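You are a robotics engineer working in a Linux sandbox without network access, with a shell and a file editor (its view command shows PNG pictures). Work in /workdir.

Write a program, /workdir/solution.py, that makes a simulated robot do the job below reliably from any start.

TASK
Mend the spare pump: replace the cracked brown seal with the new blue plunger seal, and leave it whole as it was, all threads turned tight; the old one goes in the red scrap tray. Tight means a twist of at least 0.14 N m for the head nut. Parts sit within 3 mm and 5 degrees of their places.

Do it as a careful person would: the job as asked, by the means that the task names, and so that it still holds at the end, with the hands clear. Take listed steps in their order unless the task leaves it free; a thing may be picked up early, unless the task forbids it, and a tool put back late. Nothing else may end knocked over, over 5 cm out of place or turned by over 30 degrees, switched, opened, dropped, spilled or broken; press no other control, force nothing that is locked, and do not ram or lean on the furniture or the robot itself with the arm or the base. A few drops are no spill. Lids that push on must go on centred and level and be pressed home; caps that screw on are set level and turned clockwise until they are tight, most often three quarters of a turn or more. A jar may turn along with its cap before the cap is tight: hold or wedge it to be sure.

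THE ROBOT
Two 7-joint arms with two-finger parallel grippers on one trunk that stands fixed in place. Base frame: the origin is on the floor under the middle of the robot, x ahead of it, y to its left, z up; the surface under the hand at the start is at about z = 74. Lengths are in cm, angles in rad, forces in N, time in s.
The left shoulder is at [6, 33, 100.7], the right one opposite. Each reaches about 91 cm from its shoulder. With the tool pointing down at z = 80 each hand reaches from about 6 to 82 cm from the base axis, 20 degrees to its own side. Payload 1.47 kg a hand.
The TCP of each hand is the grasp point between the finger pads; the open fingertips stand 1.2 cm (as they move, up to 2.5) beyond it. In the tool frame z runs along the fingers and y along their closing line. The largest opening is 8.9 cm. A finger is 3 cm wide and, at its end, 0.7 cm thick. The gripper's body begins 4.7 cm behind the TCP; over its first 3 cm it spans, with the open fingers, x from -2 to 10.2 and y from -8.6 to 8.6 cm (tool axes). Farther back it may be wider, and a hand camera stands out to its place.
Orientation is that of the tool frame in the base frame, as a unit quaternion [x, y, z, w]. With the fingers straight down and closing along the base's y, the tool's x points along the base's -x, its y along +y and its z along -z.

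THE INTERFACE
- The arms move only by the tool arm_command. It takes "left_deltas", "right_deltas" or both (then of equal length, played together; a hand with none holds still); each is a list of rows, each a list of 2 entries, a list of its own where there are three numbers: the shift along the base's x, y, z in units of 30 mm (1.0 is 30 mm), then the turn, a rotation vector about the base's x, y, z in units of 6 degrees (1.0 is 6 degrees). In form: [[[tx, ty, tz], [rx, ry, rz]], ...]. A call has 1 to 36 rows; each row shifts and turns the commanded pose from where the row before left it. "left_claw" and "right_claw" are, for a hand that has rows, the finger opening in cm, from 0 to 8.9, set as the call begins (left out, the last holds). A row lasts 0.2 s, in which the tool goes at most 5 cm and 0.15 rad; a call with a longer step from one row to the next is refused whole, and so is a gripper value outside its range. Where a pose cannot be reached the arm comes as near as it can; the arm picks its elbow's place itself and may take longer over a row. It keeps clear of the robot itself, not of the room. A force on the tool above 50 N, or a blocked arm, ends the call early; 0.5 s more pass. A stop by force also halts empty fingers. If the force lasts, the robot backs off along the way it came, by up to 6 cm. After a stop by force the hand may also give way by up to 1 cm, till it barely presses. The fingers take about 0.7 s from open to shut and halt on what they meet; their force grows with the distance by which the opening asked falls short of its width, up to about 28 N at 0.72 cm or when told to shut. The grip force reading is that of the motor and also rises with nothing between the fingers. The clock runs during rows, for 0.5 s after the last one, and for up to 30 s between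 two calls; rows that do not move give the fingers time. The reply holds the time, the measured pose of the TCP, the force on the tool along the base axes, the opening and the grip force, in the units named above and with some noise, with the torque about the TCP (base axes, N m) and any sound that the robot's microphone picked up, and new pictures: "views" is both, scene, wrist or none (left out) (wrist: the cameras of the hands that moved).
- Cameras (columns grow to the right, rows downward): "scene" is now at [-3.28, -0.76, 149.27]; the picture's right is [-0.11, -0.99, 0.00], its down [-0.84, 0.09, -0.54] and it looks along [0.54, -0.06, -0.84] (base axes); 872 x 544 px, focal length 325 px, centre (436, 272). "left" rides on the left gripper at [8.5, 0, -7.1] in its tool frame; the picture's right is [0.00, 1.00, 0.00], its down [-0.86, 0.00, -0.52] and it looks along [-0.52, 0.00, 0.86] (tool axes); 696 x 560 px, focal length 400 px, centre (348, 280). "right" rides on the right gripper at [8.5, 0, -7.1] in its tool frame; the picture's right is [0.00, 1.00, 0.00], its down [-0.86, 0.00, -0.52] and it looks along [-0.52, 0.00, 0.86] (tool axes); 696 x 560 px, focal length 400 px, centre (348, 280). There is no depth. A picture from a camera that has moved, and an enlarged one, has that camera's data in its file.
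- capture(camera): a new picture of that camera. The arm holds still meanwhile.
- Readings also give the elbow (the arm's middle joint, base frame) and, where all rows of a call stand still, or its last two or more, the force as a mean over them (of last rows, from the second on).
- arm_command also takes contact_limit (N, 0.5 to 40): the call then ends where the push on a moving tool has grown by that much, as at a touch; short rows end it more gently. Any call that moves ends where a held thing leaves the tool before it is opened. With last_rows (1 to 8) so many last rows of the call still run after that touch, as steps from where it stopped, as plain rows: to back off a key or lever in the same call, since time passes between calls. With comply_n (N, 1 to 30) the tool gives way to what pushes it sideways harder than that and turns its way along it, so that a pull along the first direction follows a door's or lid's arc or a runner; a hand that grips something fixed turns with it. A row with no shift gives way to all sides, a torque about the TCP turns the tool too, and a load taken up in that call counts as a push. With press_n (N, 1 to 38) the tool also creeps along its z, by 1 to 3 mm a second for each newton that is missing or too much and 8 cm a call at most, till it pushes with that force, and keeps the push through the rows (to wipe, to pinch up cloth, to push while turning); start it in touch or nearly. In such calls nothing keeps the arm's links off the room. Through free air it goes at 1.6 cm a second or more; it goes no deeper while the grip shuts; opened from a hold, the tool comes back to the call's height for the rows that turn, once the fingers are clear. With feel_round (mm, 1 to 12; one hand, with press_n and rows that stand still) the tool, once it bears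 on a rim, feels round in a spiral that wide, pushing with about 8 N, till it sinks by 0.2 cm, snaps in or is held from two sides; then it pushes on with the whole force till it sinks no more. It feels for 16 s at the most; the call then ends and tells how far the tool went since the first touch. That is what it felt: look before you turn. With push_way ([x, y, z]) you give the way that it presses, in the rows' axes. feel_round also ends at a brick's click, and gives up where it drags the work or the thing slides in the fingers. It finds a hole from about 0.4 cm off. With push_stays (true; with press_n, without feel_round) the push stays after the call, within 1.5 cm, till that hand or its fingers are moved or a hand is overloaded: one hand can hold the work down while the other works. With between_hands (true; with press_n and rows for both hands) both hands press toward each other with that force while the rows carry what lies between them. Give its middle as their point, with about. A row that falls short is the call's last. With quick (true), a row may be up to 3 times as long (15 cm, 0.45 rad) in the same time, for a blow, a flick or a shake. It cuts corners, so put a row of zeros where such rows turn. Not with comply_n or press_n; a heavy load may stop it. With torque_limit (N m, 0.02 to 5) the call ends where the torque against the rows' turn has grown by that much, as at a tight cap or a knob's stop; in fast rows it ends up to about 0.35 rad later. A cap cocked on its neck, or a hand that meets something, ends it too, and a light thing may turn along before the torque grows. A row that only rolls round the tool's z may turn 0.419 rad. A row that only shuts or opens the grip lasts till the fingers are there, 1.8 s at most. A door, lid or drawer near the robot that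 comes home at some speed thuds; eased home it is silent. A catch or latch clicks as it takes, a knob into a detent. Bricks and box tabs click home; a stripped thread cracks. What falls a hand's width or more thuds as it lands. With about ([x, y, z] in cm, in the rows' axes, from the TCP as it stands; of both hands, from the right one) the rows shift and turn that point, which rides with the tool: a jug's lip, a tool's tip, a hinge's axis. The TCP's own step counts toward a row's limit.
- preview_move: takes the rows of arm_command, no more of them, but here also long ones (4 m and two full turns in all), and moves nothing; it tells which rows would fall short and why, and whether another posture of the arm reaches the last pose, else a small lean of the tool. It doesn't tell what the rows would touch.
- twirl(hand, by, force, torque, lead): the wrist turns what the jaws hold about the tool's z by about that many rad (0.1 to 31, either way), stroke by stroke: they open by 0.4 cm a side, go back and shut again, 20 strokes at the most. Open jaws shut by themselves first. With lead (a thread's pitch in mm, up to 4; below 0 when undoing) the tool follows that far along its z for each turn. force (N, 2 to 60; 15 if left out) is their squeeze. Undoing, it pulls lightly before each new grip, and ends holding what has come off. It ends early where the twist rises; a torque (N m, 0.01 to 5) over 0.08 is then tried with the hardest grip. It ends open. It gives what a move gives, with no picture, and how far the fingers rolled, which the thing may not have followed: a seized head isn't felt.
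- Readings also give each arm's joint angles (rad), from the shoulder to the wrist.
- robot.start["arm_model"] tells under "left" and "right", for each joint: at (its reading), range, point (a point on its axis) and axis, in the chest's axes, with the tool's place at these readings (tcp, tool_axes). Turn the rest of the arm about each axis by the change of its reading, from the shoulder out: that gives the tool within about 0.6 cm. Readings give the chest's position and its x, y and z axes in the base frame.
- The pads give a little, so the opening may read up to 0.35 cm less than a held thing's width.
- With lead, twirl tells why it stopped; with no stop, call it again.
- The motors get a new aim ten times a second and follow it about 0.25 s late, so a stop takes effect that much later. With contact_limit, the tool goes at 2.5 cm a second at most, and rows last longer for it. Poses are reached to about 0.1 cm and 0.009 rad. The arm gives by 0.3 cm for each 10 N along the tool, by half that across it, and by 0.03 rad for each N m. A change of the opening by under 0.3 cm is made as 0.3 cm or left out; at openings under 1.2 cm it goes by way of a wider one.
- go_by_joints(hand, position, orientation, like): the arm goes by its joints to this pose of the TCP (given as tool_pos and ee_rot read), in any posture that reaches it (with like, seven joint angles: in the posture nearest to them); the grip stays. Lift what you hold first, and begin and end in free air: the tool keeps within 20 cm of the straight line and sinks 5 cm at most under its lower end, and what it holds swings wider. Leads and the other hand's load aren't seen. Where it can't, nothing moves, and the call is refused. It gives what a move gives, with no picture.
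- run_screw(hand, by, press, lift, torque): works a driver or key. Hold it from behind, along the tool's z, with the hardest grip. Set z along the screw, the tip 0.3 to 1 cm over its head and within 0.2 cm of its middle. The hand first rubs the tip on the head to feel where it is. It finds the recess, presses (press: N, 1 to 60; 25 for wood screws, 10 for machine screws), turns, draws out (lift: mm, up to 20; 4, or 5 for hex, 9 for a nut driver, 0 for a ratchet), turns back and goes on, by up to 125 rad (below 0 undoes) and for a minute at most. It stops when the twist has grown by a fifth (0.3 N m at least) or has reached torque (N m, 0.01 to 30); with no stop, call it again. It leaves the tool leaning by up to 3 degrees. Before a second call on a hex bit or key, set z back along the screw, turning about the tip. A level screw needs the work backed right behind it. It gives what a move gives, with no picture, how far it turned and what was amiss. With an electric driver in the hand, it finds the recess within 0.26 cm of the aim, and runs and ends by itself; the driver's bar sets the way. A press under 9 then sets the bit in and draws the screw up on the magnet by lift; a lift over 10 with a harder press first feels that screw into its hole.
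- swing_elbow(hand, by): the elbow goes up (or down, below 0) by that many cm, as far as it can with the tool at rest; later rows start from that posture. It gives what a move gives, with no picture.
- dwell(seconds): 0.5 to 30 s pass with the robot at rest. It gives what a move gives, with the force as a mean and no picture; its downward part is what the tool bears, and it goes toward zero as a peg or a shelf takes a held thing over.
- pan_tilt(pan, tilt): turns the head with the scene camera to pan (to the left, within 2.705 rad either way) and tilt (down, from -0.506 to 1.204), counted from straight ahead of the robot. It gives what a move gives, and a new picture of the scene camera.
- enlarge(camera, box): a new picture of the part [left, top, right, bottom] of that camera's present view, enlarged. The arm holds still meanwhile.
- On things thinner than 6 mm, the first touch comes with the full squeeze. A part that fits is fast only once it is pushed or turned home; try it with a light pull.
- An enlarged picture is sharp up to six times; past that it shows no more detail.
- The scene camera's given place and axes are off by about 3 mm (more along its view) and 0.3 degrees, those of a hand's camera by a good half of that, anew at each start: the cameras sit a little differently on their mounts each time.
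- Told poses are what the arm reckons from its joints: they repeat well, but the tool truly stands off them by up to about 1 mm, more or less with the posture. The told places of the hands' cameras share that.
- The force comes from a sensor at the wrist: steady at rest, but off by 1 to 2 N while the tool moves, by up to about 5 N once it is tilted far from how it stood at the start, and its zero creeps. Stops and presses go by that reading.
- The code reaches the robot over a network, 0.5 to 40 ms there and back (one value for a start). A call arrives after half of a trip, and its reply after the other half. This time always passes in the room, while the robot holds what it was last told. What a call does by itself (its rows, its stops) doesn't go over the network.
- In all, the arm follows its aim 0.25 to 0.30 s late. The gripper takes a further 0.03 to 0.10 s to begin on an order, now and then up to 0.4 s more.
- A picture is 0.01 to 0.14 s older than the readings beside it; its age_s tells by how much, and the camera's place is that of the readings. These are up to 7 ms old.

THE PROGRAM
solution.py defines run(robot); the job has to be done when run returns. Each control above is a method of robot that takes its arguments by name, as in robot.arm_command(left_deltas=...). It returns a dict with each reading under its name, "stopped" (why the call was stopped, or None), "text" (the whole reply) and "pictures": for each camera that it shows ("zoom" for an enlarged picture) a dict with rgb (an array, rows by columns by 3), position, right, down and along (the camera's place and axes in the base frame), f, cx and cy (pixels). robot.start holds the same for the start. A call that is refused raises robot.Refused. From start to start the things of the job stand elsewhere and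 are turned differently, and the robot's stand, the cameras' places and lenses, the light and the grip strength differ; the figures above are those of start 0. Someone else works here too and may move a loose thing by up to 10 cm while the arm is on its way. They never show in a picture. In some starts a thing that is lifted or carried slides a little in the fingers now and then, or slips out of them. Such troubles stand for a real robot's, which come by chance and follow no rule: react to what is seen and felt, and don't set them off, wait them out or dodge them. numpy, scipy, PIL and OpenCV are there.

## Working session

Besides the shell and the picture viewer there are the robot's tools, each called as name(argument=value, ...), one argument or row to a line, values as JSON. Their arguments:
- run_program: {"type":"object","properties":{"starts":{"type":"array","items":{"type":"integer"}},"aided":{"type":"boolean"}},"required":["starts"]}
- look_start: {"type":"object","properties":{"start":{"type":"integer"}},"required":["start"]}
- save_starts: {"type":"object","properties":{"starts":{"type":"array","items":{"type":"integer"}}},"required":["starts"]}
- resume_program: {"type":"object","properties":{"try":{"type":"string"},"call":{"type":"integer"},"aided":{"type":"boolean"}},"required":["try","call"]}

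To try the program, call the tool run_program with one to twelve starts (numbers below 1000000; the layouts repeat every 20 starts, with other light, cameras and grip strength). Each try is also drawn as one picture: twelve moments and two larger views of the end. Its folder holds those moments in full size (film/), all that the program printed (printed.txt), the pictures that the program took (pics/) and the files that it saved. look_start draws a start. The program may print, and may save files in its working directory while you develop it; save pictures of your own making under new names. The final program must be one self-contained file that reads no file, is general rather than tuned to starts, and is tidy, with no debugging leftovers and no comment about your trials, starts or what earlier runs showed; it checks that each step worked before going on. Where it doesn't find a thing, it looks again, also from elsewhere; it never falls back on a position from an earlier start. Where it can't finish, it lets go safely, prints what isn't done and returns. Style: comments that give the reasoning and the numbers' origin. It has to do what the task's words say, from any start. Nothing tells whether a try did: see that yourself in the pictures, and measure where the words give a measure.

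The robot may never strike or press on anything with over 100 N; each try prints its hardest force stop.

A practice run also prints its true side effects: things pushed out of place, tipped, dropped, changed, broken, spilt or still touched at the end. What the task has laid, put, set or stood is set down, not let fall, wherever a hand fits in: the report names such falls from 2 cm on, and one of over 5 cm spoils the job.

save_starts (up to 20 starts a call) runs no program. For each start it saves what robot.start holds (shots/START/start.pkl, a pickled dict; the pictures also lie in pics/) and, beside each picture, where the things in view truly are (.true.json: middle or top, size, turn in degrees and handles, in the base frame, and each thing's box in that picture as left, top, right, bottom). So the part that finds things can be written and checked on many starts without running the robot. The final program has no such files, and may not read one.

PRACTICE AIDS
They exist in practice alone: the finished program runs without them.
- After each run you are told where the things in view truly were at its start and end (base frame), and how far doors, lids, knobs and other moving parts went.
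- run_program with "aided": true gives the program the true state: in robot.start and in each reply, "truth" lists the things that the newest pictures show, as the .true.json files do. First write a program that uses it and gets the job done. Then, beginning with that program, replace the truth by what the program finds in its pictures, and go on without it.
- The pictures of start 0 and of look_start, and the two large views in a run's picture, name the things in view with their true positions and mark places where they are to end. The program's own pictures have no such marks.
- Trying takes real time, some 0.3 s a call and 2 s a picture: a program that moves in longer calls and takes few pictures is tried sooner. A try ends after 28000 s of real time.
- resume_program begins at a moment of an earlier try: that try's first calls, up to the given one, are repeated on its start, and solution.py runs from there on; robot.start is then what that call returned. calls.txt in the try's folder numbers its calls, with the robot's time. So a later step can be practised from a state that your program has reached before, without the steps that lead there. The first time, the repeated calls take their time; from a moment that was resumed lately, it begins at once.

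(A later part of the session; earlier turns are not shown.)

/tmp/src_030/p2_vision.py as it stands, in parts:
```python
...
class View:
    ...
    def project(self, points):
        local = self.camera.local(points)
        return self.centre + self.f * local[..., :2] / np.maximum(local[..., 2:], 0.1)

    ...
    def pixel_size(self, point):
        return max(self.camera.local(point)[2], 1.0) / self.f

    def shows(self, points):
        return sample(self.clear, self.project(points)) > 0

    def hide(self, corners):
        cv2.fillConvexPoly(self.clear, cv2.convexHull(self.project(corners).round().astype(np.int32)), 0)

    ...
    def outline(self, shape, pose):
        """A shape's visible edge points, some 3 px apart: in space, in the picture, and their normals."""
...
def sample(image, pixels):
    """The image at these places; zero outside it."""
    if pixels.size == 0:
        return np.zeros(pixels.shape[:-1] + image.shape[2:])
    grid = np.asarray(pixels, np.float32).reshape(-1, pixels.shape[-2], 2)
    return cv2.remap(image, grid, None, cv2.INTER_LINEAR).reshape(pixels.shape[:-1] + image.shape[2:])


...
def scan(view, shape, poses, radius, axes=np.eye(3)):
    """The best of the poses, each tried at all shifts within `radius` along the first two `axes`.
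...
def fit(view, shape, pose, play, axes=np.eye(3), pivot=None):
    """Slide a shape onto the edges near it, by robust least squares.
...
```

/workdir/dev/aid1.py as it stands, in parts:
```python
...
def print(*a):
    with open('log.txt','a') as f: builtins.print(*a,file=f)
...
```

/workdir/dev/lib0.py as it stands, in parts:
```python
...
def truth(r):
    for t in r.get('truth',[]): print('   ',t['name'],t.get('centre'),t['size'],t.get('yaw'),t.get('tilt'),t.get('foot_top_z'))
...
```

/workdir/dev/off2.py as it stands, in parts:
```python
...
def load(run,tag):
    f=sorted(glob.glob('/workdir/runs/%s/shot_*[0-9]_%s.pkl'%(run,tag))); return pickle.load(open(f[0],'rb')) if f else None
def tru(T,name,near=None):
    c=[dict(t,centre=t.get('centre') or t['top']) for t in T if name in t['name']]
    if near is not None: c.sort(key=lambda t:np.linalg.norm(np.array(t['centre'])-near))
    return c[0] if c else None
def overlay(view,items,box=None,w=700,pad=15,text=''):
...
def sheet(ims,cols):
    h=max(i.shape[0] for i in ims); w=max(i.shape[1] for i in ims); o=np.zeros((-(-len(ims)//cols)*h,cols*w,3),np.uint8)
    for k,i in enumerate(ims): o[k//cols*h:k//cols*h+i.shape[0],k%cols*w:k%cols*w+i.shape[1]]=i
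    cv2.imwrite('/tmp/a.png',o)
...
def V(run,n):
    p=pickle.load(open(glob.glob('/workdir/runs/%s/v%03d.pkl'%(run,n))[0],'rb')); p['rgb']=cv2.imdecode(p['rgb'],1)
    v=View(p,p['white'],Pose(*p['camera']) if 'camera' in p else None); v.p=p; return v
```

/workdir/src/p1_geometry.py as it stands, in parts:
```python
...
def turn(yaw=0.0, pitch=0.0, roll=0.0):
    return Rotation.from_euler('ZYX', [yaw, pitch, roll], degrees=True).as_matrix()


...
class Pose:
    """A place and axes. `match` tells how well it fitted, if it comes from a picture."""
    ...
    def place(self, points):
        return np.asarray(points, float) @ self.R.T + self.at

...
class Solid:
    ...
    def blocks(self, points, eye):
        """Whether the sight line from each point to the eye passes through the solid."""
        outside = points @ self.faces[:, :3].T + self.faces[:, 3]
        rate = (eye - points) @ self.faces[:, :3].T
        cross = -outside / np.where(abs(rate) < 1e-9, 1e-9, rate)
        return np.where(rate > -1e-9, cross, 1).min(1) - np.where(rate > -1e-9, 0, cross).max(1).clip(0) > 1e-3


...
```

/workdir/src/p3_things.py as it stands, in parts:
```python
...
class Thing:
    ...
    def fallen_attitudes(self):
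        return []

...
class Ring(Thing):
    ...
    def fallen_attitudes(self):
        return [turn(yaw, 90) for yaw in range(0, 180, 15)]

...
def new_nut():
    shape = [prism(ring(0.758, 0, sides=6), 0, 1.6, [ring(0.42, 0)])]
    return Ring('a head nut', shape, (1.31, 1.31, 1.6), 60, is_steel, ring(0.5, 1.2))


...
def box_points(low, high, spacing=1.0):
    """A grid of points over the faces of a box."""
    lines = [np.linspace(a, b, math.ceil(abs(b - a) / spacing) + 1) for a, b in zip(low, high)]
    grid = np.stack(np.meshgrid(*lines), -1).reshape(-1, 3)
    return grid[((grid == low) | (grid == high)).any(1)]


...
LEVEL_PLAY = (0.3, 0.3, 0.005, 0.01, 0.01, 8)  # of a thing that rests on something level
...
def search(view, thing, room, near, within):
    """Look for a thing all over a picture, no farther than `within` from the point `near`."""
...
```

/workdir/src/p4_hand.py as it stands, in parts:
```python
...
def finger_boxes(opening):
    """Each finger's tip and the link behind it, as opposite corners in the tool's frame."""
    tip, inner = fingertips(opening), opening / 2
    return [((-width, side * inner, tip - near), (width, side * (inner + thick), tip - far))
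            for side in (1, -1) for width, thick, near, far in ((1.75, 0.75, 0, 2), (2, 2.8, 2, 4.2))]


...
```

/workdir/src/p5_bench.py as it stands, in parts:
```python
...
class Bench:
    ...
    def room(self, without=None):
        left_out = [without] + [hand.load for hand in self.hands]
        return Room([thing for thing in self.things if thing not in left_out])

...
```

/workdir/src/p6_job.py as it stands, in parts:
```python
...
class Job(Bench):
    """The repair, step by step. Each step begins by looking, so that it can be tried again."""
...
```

```bash
cd /workdir && for s in 7 9; do echo "--- $s"; awk '/@@/{f=1} f' runs/033_start$s/log.txt | grep -v "raise_elbow\|twirl\|> park\|> take\|> pick" | sed 's/  */ /g; s/-> None//' | cut -c1-175 | head -22; done
```

```text
--- 7
 210 @@ DROP nut pump-local [-10.46 -4.69 10.88]
 211 SOUND ['heard: thud']
 213 !! set_down Dropped('a head nut was let go')
 213 > regroup a head nut was let go
 213 > remove_nut 0
 223 nut_on 0  
 223 best_grip nut (L R) -> (L ([41.83 20.41 74.8 ] 1.31 282.09 25 0 2.00) [41.6 21.48 77.15] [282.09 25. 0. ]) 
 232 see v10 nut -> True P[40.29 18.98 74.66] y10.6 t90.0 m0.51 ERR [ -5.41 -17.58 0.06] yaw 28 tilt 90
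 232 best_grip nut (L R)  
 232 best_grip nut (L R)  
 232 !! pick Trouble('there is no room to take a head nut')
 232 > regroup there is no room to take a head nut
 236 > remove_nut 0
 244 nut_on 0  
 244 best_grip nut (L R)  
 244 > hunt nut
 250 see v12 nut 60 -> True P[42.15 17.2 74.66] y83.2 t90.0 m0.70 ERR [ -4.32 -18.6 0.06] yaw -20 tilt 90
 250 best_grip nut (L R)  
 250 !! pick Trouble('there is no room to take a head nut')
 250 > regroup there is no room to take a head nut
 254 > remove_nut 0
 260 nut_on 0  
--- 9
 213 @@ DROP nut pump-local [-8.76 -3. 15.23]
 214 SOUND ['heard: thud']
 216 !! set_down Dropped('a head nut was let go')
 216 > regroup a head nut was let go
 216 > remove_nut 0
 226 nut_on 0  
 226 best_grip nut (L R) -> (L ([58.53 18.78 75.45] 1.31 288.69 16 -0.70 3.67) [58.09 20.08 77.72] [288.69 16. 0. ]) 
 236 see v10 nut -> True P[58.53 18.72 74.65] y46.2 t0.0 m0.95 ERR [ 0.03 0.02 -0.15] yaw 0 tilt 0
 236 best_grip nut (L R) -> (L ([58.53 18.72 75.45] 1.31 271.16 16 -1.20 3.92) [58.49 20.62 77.72] [271.16 16. 0. ]) 
 245 . L to [58.49 20.62 77.72] is [58.52 20.58 77.73] [271.2 16. 0. ] F [-0.1 0.1 0.2] tw 0.01 
 246 shut_on L nut [58.53 18.72 75.45] 1.31  hold P[-0.95 -0. 3.44] y46.4 t16.1 m0.95 open 1.32 ERR [ 0.06 0.12 -0.25] yaw -18 tilt 2
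 248 . L to [58.49 20.61 79.22] is [58.51 20.61 79.22] [271.3 16. 0. ] F [-0.2 0.1 0.1] tw 0.00 
 248 > set_down L [52.51 25. 74. ] [260.24 16.03 0. ]
 250 @@ DROP nut pump-local [-8.72 -2.94 11.98]
 251 SOUND ['heard: thud']
 253 !! set_down Dropped('a head nut was let go')
 253 > regroup a head nut was let go
 253 > remove_nut 0
 263 nut_on 0  
 263 best_grip nut (L R) -> (L ([58.58 18.74 75.45] 1.31 271.23 16 -1.20 3.92) [58.54 20.63 77.72] [271.23 16. 0. ]) 
 272 see v12 nut -> True P[57.85 2.96 82.46] y-171.8 t90.0 m0.87 ERR [-2.85 -1.41 -5.34] yaw -22 tilt 0
 272 best_grip nut (L R)  
```

```bash
cd /workdir && grep -h "see v" runs/033_start7/log.txt runs/033_start9/log.txt | grep nut | sed 's/  */ /g' | cut -c1-140; cat > /tmp/x.py <<'EOF'
exec(open('/workdir/dev/off2.py').read())
nut=new_nut(); ims=[]
def P(at,yaw,t): return Pose(at,turn(yaw,t))
for run,n,p in (('033_start7',10,P([40.29,18.98,74.66],10.6,90)),('033_start7',12,P([42.15,17.2,74.66],83.2,90)),('033_start9',10,P([58.53,18.72,74.65],46.2,0)),('033_start9',12,P([57.85,2.96,82.46],-171.8,90))):
    v=V(run,n); ims.append(overlay(v,[(nut.shape,p)],box=0,w=600,text=run+' %d'%n))
sheet(ims,2)
EOF
python3 /tmp/x.py
```

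```text
 232 see v10 nut -> True P[40.29 18.98 74.66] y10.6 t90.0 m0.51 ERR [ -5.41 -17.58 0.06] yaw 28 tilt 90
 250 see v12 nut 60 -> True P[42.15 17.2 74.66] y83.2 t90.0 m0.70 ERR [ -4.32 -18.6 0.06] yaw -20 tilt 90
 266 see v14 nut 60 -> True P[48.76 16.04 82.46] y-6.6 t90.0 m0.67 ERR [ 3.06 11.65 -5.34] yaw 23 tilt 0
 285 see v16 nut 60 -> True P[50.46 14.86 82.46] y-125.0 t90.0 m0.59 ERR [ 4.38 11.13 -5.34] yaw 25 tilt 0
 236 see v10 nut -> True P[58.53 18.72 74.65] y46.2 t0.0 m0.95 ERR [ 0.03 0.02 -0.15] yaw 0 tilt 0
 272 see v12 nut -> True P[57.85 2.96 82.46] y-171.8 t90.0 m0.87 ERR [-2.85 -1.41 -5.34] yaw -22 tilt 0
 291 see v14 nut 60 -> True P[58.95 3.16 82.46] y-91.0 t90.0 m0.47 ERR [-2.55 -0.44 -5.34] yaw -1 tilt 0
 307 see v16 nut 60 -> True P[59.03 3.16 82.46] y65.7 t90.0 m0.48 ERR [-2.48 -0.44 -5.34] yaw -24 tilt 0
```

View /tmp/a.png

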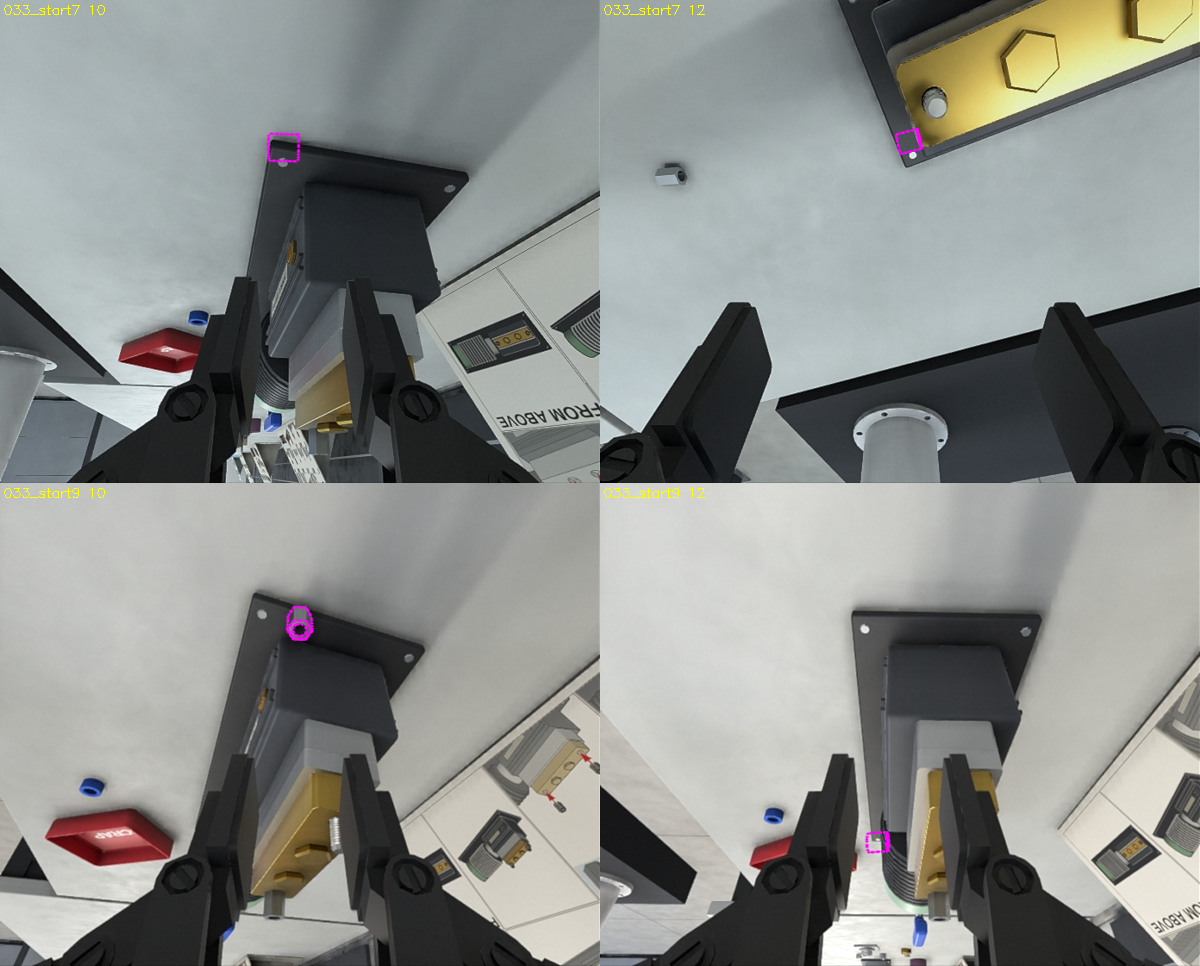

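```bash
cd /workdir && cat > dev/nutset.py <<'EOF'
exec(open('/workdir/dev/off2.py').read())
class FakeRobot:
    start=pickle.load(open('/workdir/shots/0/start.pkl','rb'))
    class Refused(Exception): pass
def bench_for(run,v):
    """A Job with poses from the last checkpoint and the stack from the truth."""
    job=Job(FakeRobot()); S=pickle.load(open('/workdir/runs/%s/ck02.pkl'%run,'rb'))
    for t,p in zip(job.things,S['poses']): t.pose=p and Pose(*p)
    job.studs=[Pose(*p) for p in S['studs']]
    T=v.p['truth'] or []
    c=tru(T,'seal case')
    if c: job.stack.pose=Pose(np.array(c['centre'])-[0,0,1.6],turn(c['yaw']))
    else: job.stack.pose=None
    for side,at,R,opening,hold in v.p['hands'] or []:
        tool=Pose(at,R)
        if norm(tool.at-v.camera.at)<13:
            for box in finger_boxes(opening): v.hide(tool.place(box_points(*box,spacing=9)))
    return job
def views(run):
    for f in sorted(glob.glob('/workdir/runs/%s/v*.pkl'%run)):
        yield V(run,int(f[-7:-4])),int(f[-7:-4])
EOF
cat > /tmp/x.py <<'EOF'
exec(open('/workdir/dev/nutset.py').read())
for run in ['033_start7','033_start9','033_start10','033_start3','030_start11','030_start0','030_start2','030_start6']:
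    L=[]
    for v,n in views(run):
        T=[t for t in v.p['truth'] or [] if 'nut' in t['name'] and t['centre'][2]<84]
        T=[t for t in T if v.shows(np.array([t['centre']]))[0]]
        if T: L.append('%d:%s'%(n,''.join('L' if t['tilt']>45 else 'U' for t in T)))
    print(run,' '.join(L))
EOF
python3 /tmp/x.py
```

```text
033_start7 12:L 14:L 16:L
033_start9 10:U 11:L 13:L 15:L
033_start10 11:U 12:UU 15:U 16:U 17:U 18:U
033_start3 10:UU 13:UU 14:UU 15:UU 16:UU 17:UU 18:U 19:UU 20:U 21:UU 23:UU 24:UU 25:UU 27:UU 28:UU 29:U 30:UU 31:U 32:UU 34:UU 35:UU 36:UU 38:UU 39:UU 40:U 41:UU 42:U 43:UU 45:UU 46:UU 47:UU
030_start11 9:U 10:UU 22:UU 23:UU 24:UU 25:UU 26:U 27:U 28:U
030_start0 10:UU 15:UU 16:U 18:UU 20:UU 21:UU 22:UU 23:UU 24:U 26:U
030_start2 9:U 10:U 12:UU 15:UU 16:UU 17:U 18:U 22:UU 24:UU 25:UU 26:UU 27:UU 28:UU 29:U 31:U
030_start6 10:UU 15:U 18:UU 20:U 21:UU 22:UU 23:UU 24:U 26:U
```

```bash
cd /workdir && cat > /tmp/x.py <<'EOF'
exec(open('/workdir/dev/nutset.py').read())
import sys
class Faceted(Solid):
    def segments(self, eye):
        low,high=self.rims[0],self.rims[2]
        mid=(low+high)/2
        seen=~self.blocks(mid*[1.01,1.01,1],eye)
        out=mid*[1,1,0]; out/=norm(out,axis=1)[:,None]
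        sight=(eye-mid)*[1,1,0]; sight/=norm(sight,axis=1)[:,None]
        seen=(out*sight).sum(1)>0.55
        return np.concatenate([super().segments(eye),np.stack([low,high],1)[seen]])
b=new_nut().shape[0]; FS=[Faceted(b.corners,rims=b.rims)]
SET={'033_start7':[9,10,12,14,16],'033_start9':[10,11,12,13,14,15,16],'033_start10':[11,12,15,16],'033_start3':[10,13,14,15,16,17,18,19,20,21,23,24,25],'030_start11':[22,23,24,25,26,27,28],'030_start2':[9,10,12,15,16,17]}
rows=[]
_settle=settle
for run in list(SET)[int(sys.argv[1])::2]:
  for n in SET[run]:
    v=V(run,n); job=bench_for(run,v); nut=job.nuts[0]; nut.pose=Pose([0,0,74])
    T=[t for t in v.p['truth'] or [] if 'nut' in t['name']]
    C=[]
    def settle(view,thing,poses,radius):
        p=_settle(view,thing,poses,radius)
        if p: C.append((p,scan(view,thing.shape,[p],0.01).match))
        return p
    for t in job.nuts[1:]: t.pose=None
    t0=time.time()
    search(v,nut,job.room(nut),job.pump.pose.place([-8,-5,0]),60)
    done=[]
    for p,s in C:
        m=p.place(nut.centre)
        if any(norm(m-d)<0.5 for d in done): continue
        done.append(m)
        d=min([norm(m-t['centre']) for t in T]+[99]); t=min(T,key=lambda t:norm(m-t['centre'])) if T else None
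        f=fit(v,FS,p,LEVEL_PLAY,pivot=m); s2=scan(v,FS,[f],0.01).match
        px=v.pixel_size(m); c=v.project(m)
        a=np.radians(np.arange(0,360,5)); e=lambda r:np.sqrt(sample(v.slopes,c+r/px*np.column_stack([np.cos(a),np.sin(a)]))[:,[0,2]].sum(1))
        pts,pix,nor=v.outline(nut.shape,p); on=np.sqrt(sample(v.slopes,pix)[:,[0,2]].sum(1))
        clutter=np.mean(np.concatenate([e(1.5),e(1.9)])>0.5*np.median(on))
        rows.append((run,n,d<0.6,p.tilt>45,t and t['tilt']>45,p.match,s,f.match,s2,clutter,1.6/px,len(pts),m))
pickle.dump(rows,open('/tmp/rows%s.pkl'%sys.argv[1],'wb'))
EOF
(python3 /tmp/x.py 0 & python3 /tmp/x.py 1; wait); cat > /tmp/y.py <<'EOF'
import pickle,numpy as np
np.set_printoptions(precision=1,suppress=True)
R=pickle.load(open('/tmp/rows0.pkl','rb'))+pickle.load(open('/tmp/rows1.pkl','rb'))
print(len(R))
f=lambda r:'%s %d %s%s m%.2f s%.2f | m%.2f s%.2f cl%.2f px%.0f n%d %s'%(r[0][:3]+r[0][9:],r[1],'UL'[r[3]],'ul'[bool(r[4])],*r[5:])
print('TRUE'); [print(f(r)) for r in sorted([r for r in R if r[2]],key=lambda r:r[7])[:26]]
print('FALSE',sum(not r[2] for r in R)); [print(f(r)) for r in sorted([r for r in R if not r[2]],key=lambda r:-r[7])[:26]]
EOF
python3 /tmp/y.py
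```

```text
337
TRUE
0333 16 Uu m0.59 s0.48 | m0.50 s0.39 cl0.02 px17 n44 [46.7 14.9 74.8]
0333 24 Uu m0.58 s0.43 | m0.52 s0.38 cl0.00 px17 n45 [52.8 29.7 74.8]
0337 12 Ll m0.51 s0.37 | m0.52 s0.36 cl0.04 px23 n61 [46.6 36.1 74.7]
0333 23 Uu m0.65 s0.46 | m0.56 s0.36 cl0.04 px17 n43 [46.8 14.9 74.8]
0333 19 Uu m0.63 s0.50 | m0.56 s0.40 cl0.03 px17 n46 [46.8 14.9 74.8]
0333 24 Uu m0.61 s0.48 | m0.57 s0.35 cl0.03 px17 n44 [46.8 14.9 74.8]
0333 16 Uu m0.57 s0.43 | m0.58 s0.38 cl0.17 px17 n44 [52.8 29.8 74.8]
0333 25 Uu m0.61 s0.46 | m0.60 s0.38 cl0.00 px17 n44 [46.7 14.7 74.8]
0333 23 Uu m0.61 s0.45 | m0.61 s0.37 cl0.00 px17 n44 [52.8 29.8 74.8]
0333 19 Uu m0.66 s0.44 | m0.63 s0.38 cl0.00 px18 n47 [52.8 29.8 74.8]
0333 13 Uu m0.64 s0.39 | m0.63 s0.32 cl0.03 px20 n53 [46.7 14.8 74.8]
0337 14 Ll m0.56 s0.36 | m0.64 s0.36 cl0.04 px23 n59 [46.6 36.1 74.7]
0333 21 Uu m0.73 s0.48 | m0.65 s0.40 cl0.04 px19 n48 [52.7 29.9 74.8]
0333 20 Uu m0.64 s0.46 | m0.69 s0.41 cl0.07 px20 n58 [46.7 15.  74.8]
03011 22 Uu m0.79 s0.49 | m0.74 s0.44 cl0.00 px36 n107 [37.6 19.9 74.8]
0302 9 Uu m0.69 s0.41 | m0.74 s0.42 cl0.14 px63 n113 [56.5 24.9 74.8]
0339 12 Uu m0.74 s0.49 | m0.74 s0.44 cl0.33 px27 n50 [61.6  4.5 87.8]
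0339 13 Ll m0.79 s0.49 | m0.76 s0.46 cl0.05 px56 n144 [72.  28.1 74.7]
0337 16 Uu m0.72 s0.50 | m0.76 s0.48 cl0.12 px43 n99 [46.6  4.4 87.8]
0339 11 Ll m0.79 s0.47 | m0.76 s0.45 cl0.04 px56 n144 [72.  28.1 74.7]
0302 10 Uu m0.81 s0.44 | m0.77 s0.41 cl0.00 px36 n95 [56.5 25.1 74.8]
03310 11 Uu m0.84 s0.47 | m0.80 s0.43 cl0.00 px36 n95 [34.7 11.4 74.8]
0337 16 Ll m0.81 s0.45 | m0.84 s0.49 cl0.03 px20 n52 [46.6 36.6 74.7]
0302 17 Uu m0.90 s0.47 | m0.85 s0.39 cl0.12 px22 n63 [47.7 25.  74.8]
0339 15 Ll m0.84 s0.50 | m0.86 s0.48 cl0.05 px56 n144 [72.  28.1 74.7]
0302 12 Uu m0.92 s0.43 | m0.88 s0.36 cl0.07 px18 n49 [47.7 24.9 74.8]
FALSE 295
0333 17 Lu m0.64 s0.34 | m0.89 s0.33 cl0.22 px6 n14 [58.5 -4.6 84.7]
0333 15 Uu m0.84 s0.52 | m0.81 s0.45 cl0.00 px19 n50 [47.1 14.8 74.8]
0333 17 Lu m0.88 s0.46 | m0.79 s0.43 cl0.00 px6 n16 [47.3 14.7 74.7]
0333 17 Lu m0.79 s0.39 | m0.78 s0.26 cl0.40 px6 n14 [63.  16.8 82.5]
0333 17 Lu m0.86 s0.39 | m0.78 s0.38 cl0.26 px6 n14 [63.9  8.5 82.5]
0333 15 Uu m0.82 s0.57 | m0.77 s0.50 cl0.00 px18 n49 [53.1 29.7 74.8]
0333 18 Uu m0.82 s0.56 | m0.77 s0.49 cl0.00 px18 n49 [53.1 29.7 74.8]
0333 14 Lu m0.77 s0.41 | m0.76 s0.25 cl0.08 px6 n13 [53.3 30.1 74.7]
0333 17 Lu m0.77 s0.41 | m0.76 s0.25 cl0.08 px6 n13 [53.3 30.1 74.7]
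0333 17 Lu m0.85 s0.36 | m0.76 s0.20 cl0.43 px6 n13 [62.   8.5 82.5]
0339 12 Lu m0.87 s0.60 | m0.76 s0.44 cl0.12 px22 n52 [58.6  3.  82.5]
03011 25 Lu m0.84 s0.47 | m0.76 s0.30 cl0.13 px21 n37 [39.4 44.2 74.7]
0333 14 Lu m0.92 s0.53 | m0.75 s0.32 cl0.28 px5 n12 [80.3  9.9 78.3]
0333 17 Lu m0.92 s0.53 | m0.75 s0.31 cl0.28 px5 n12 [80.3  9.9 78.3]
0339 12 Lu m0.64 s0.36 | m0.72 s0.20 cl0.45 px30 n74 [59.   8.4 87.7]
0333 23 Lu m0.83 s0.18 | m0.72 s0.10 cl0.26 px15 n20 [42.9 24.6 74.7]
0333 14 Lu m0.79 s0.39 | m0.72 s0.24 cl0.39 px6 n14 [63.  16.8 82.5]
0333 14 Lu m0.79 s0.39 | m0.72 s0.16 cl0.37 px6 n14 [62.8 13.1 82.5]
0333 14 Lu m0.86 s0.40 | m0.72 s0.38 cl0.26 px6 n14 [63.8  8.5 82.5]
0333 14 Lu m0.79 s0.29 | m0.72 s0.22 cl0.15 px6 n14 [61.8  4.4 84.7]
0333 17 Lu m0.79 s0.47 | m0.72 s0.17 cl0.37 px6 n14 [62.8 13.1 82.5]
0333 17 Lu m0.79 s0.28 | m0.72 s0.22 cl0.16 px6 n14 [61.8  4.4 84.7]
0333 15 Lu m0.84 s0.30 | m0.71 s0.20 cl0.42 px19 n43 [58.2 -2.4 84.7]
0333 18 Lu m0.86 s0.40 | m0.71 s0.25 cl0.37 px19 n43 [58.3 -4.8 84.7]
0302 16 Lu m0.82 s0.52 | m0.71 s0.43 cl0.03 px30 n50 [51.4  0.8 75.3]
0333 14 Lu m0.85 s0.36 | m0.71 s0.18 cl0.43 px6 n13 [62.   8.5 82.5]
```

```bash
cd /workdir && cat > /tmp/x.py <<'EOF'
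exec(open('/workdir/dev/nutset.py').read())
nut=new_nut(); nut.pose=Pose([0,0,74]); ims=[]
for run,n in (('033_start3',16),('033_start3',13),('033_start3',24),('033_start7',12),('033_start7',14),('033_start9',13),('033_start9',10),('033_start3',15)):
    v=V(run,n); T=[t for t in v.p['truth'] if 'nut' in t['name'] and t['centre'][2]<84 and v.shows(np.array([t['centre']]))[0]]; t=T[0]
    c=np.array(t['centre']); foot=np.append(c[:2],74 if c[2]<75.2 else 74.65)
    poses=[Pose(foot-np.append((R@nut.centre)[:2],(nut.corners@R[2]).min()),R) for R in [turn(y) for y in range(0,60,15)]+nut.fallen_attitudes()]
    r=scan(v,nut.shape,poses,0.9); f=fit(v,nut.shape,r,LEVEL_PLAY,pivot=r.place(nut.centre))
    print(run,n,t['centre'],t['yaw'],t['tilt'],'|',f.place(nut.centre)-c,round(f.yaw),round(f.tilt),'%.2f %.2f'%(r.match,f.match))
    ims.append(overlay(v,[(nut.shape,f)],w=300,text=run+' %d'%n))
sheet(ims,4)
EOF
python3 /tmp/x.py
```

```text
033_start3 16 [52.5, 29.9, 74.8] -64.0 0 | [ 0.24 -0.11 -0.  ] -4 0 0.43 0.61
033_start3 13 [52.5, 29.9, 74.8] -64.0 0 | [ 0.19 -0.14  0.  ] -2 0 0.48 0.98
033_start3 24 [52.5, 29.9, 74.8] -64.0 0 | [ 0.3  -0.13 -0.  ] -1 0 0.45 0.62
033_start7 12 [46.5, 36.6, 74.6] -17.0 90 | [ 0.07 -0.01  0.06] 79 90 0.44 0.92
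033_start7 14 [46.5, 36.6, 74.6] -17.0 90 | [ 0.12 -0.08  0.06] 135 90 0.42 0.85
033_start9 13 [72.0, 28.0, 74.6] -55.0 90 | [0.01 0.13 0.06] -152 90 0.38 0.79
033_start9 10 [58.5, 18.7, 75.6] -14.0 0 | [ 0.03  0.02 -0.15] 46 0 0.60 0.95
033_start3 15 [52.5, 29.9, 74.8] -64.0 0 | [ 0.64 -0.23 -0.  ] -3 0 0.54 0.82
```

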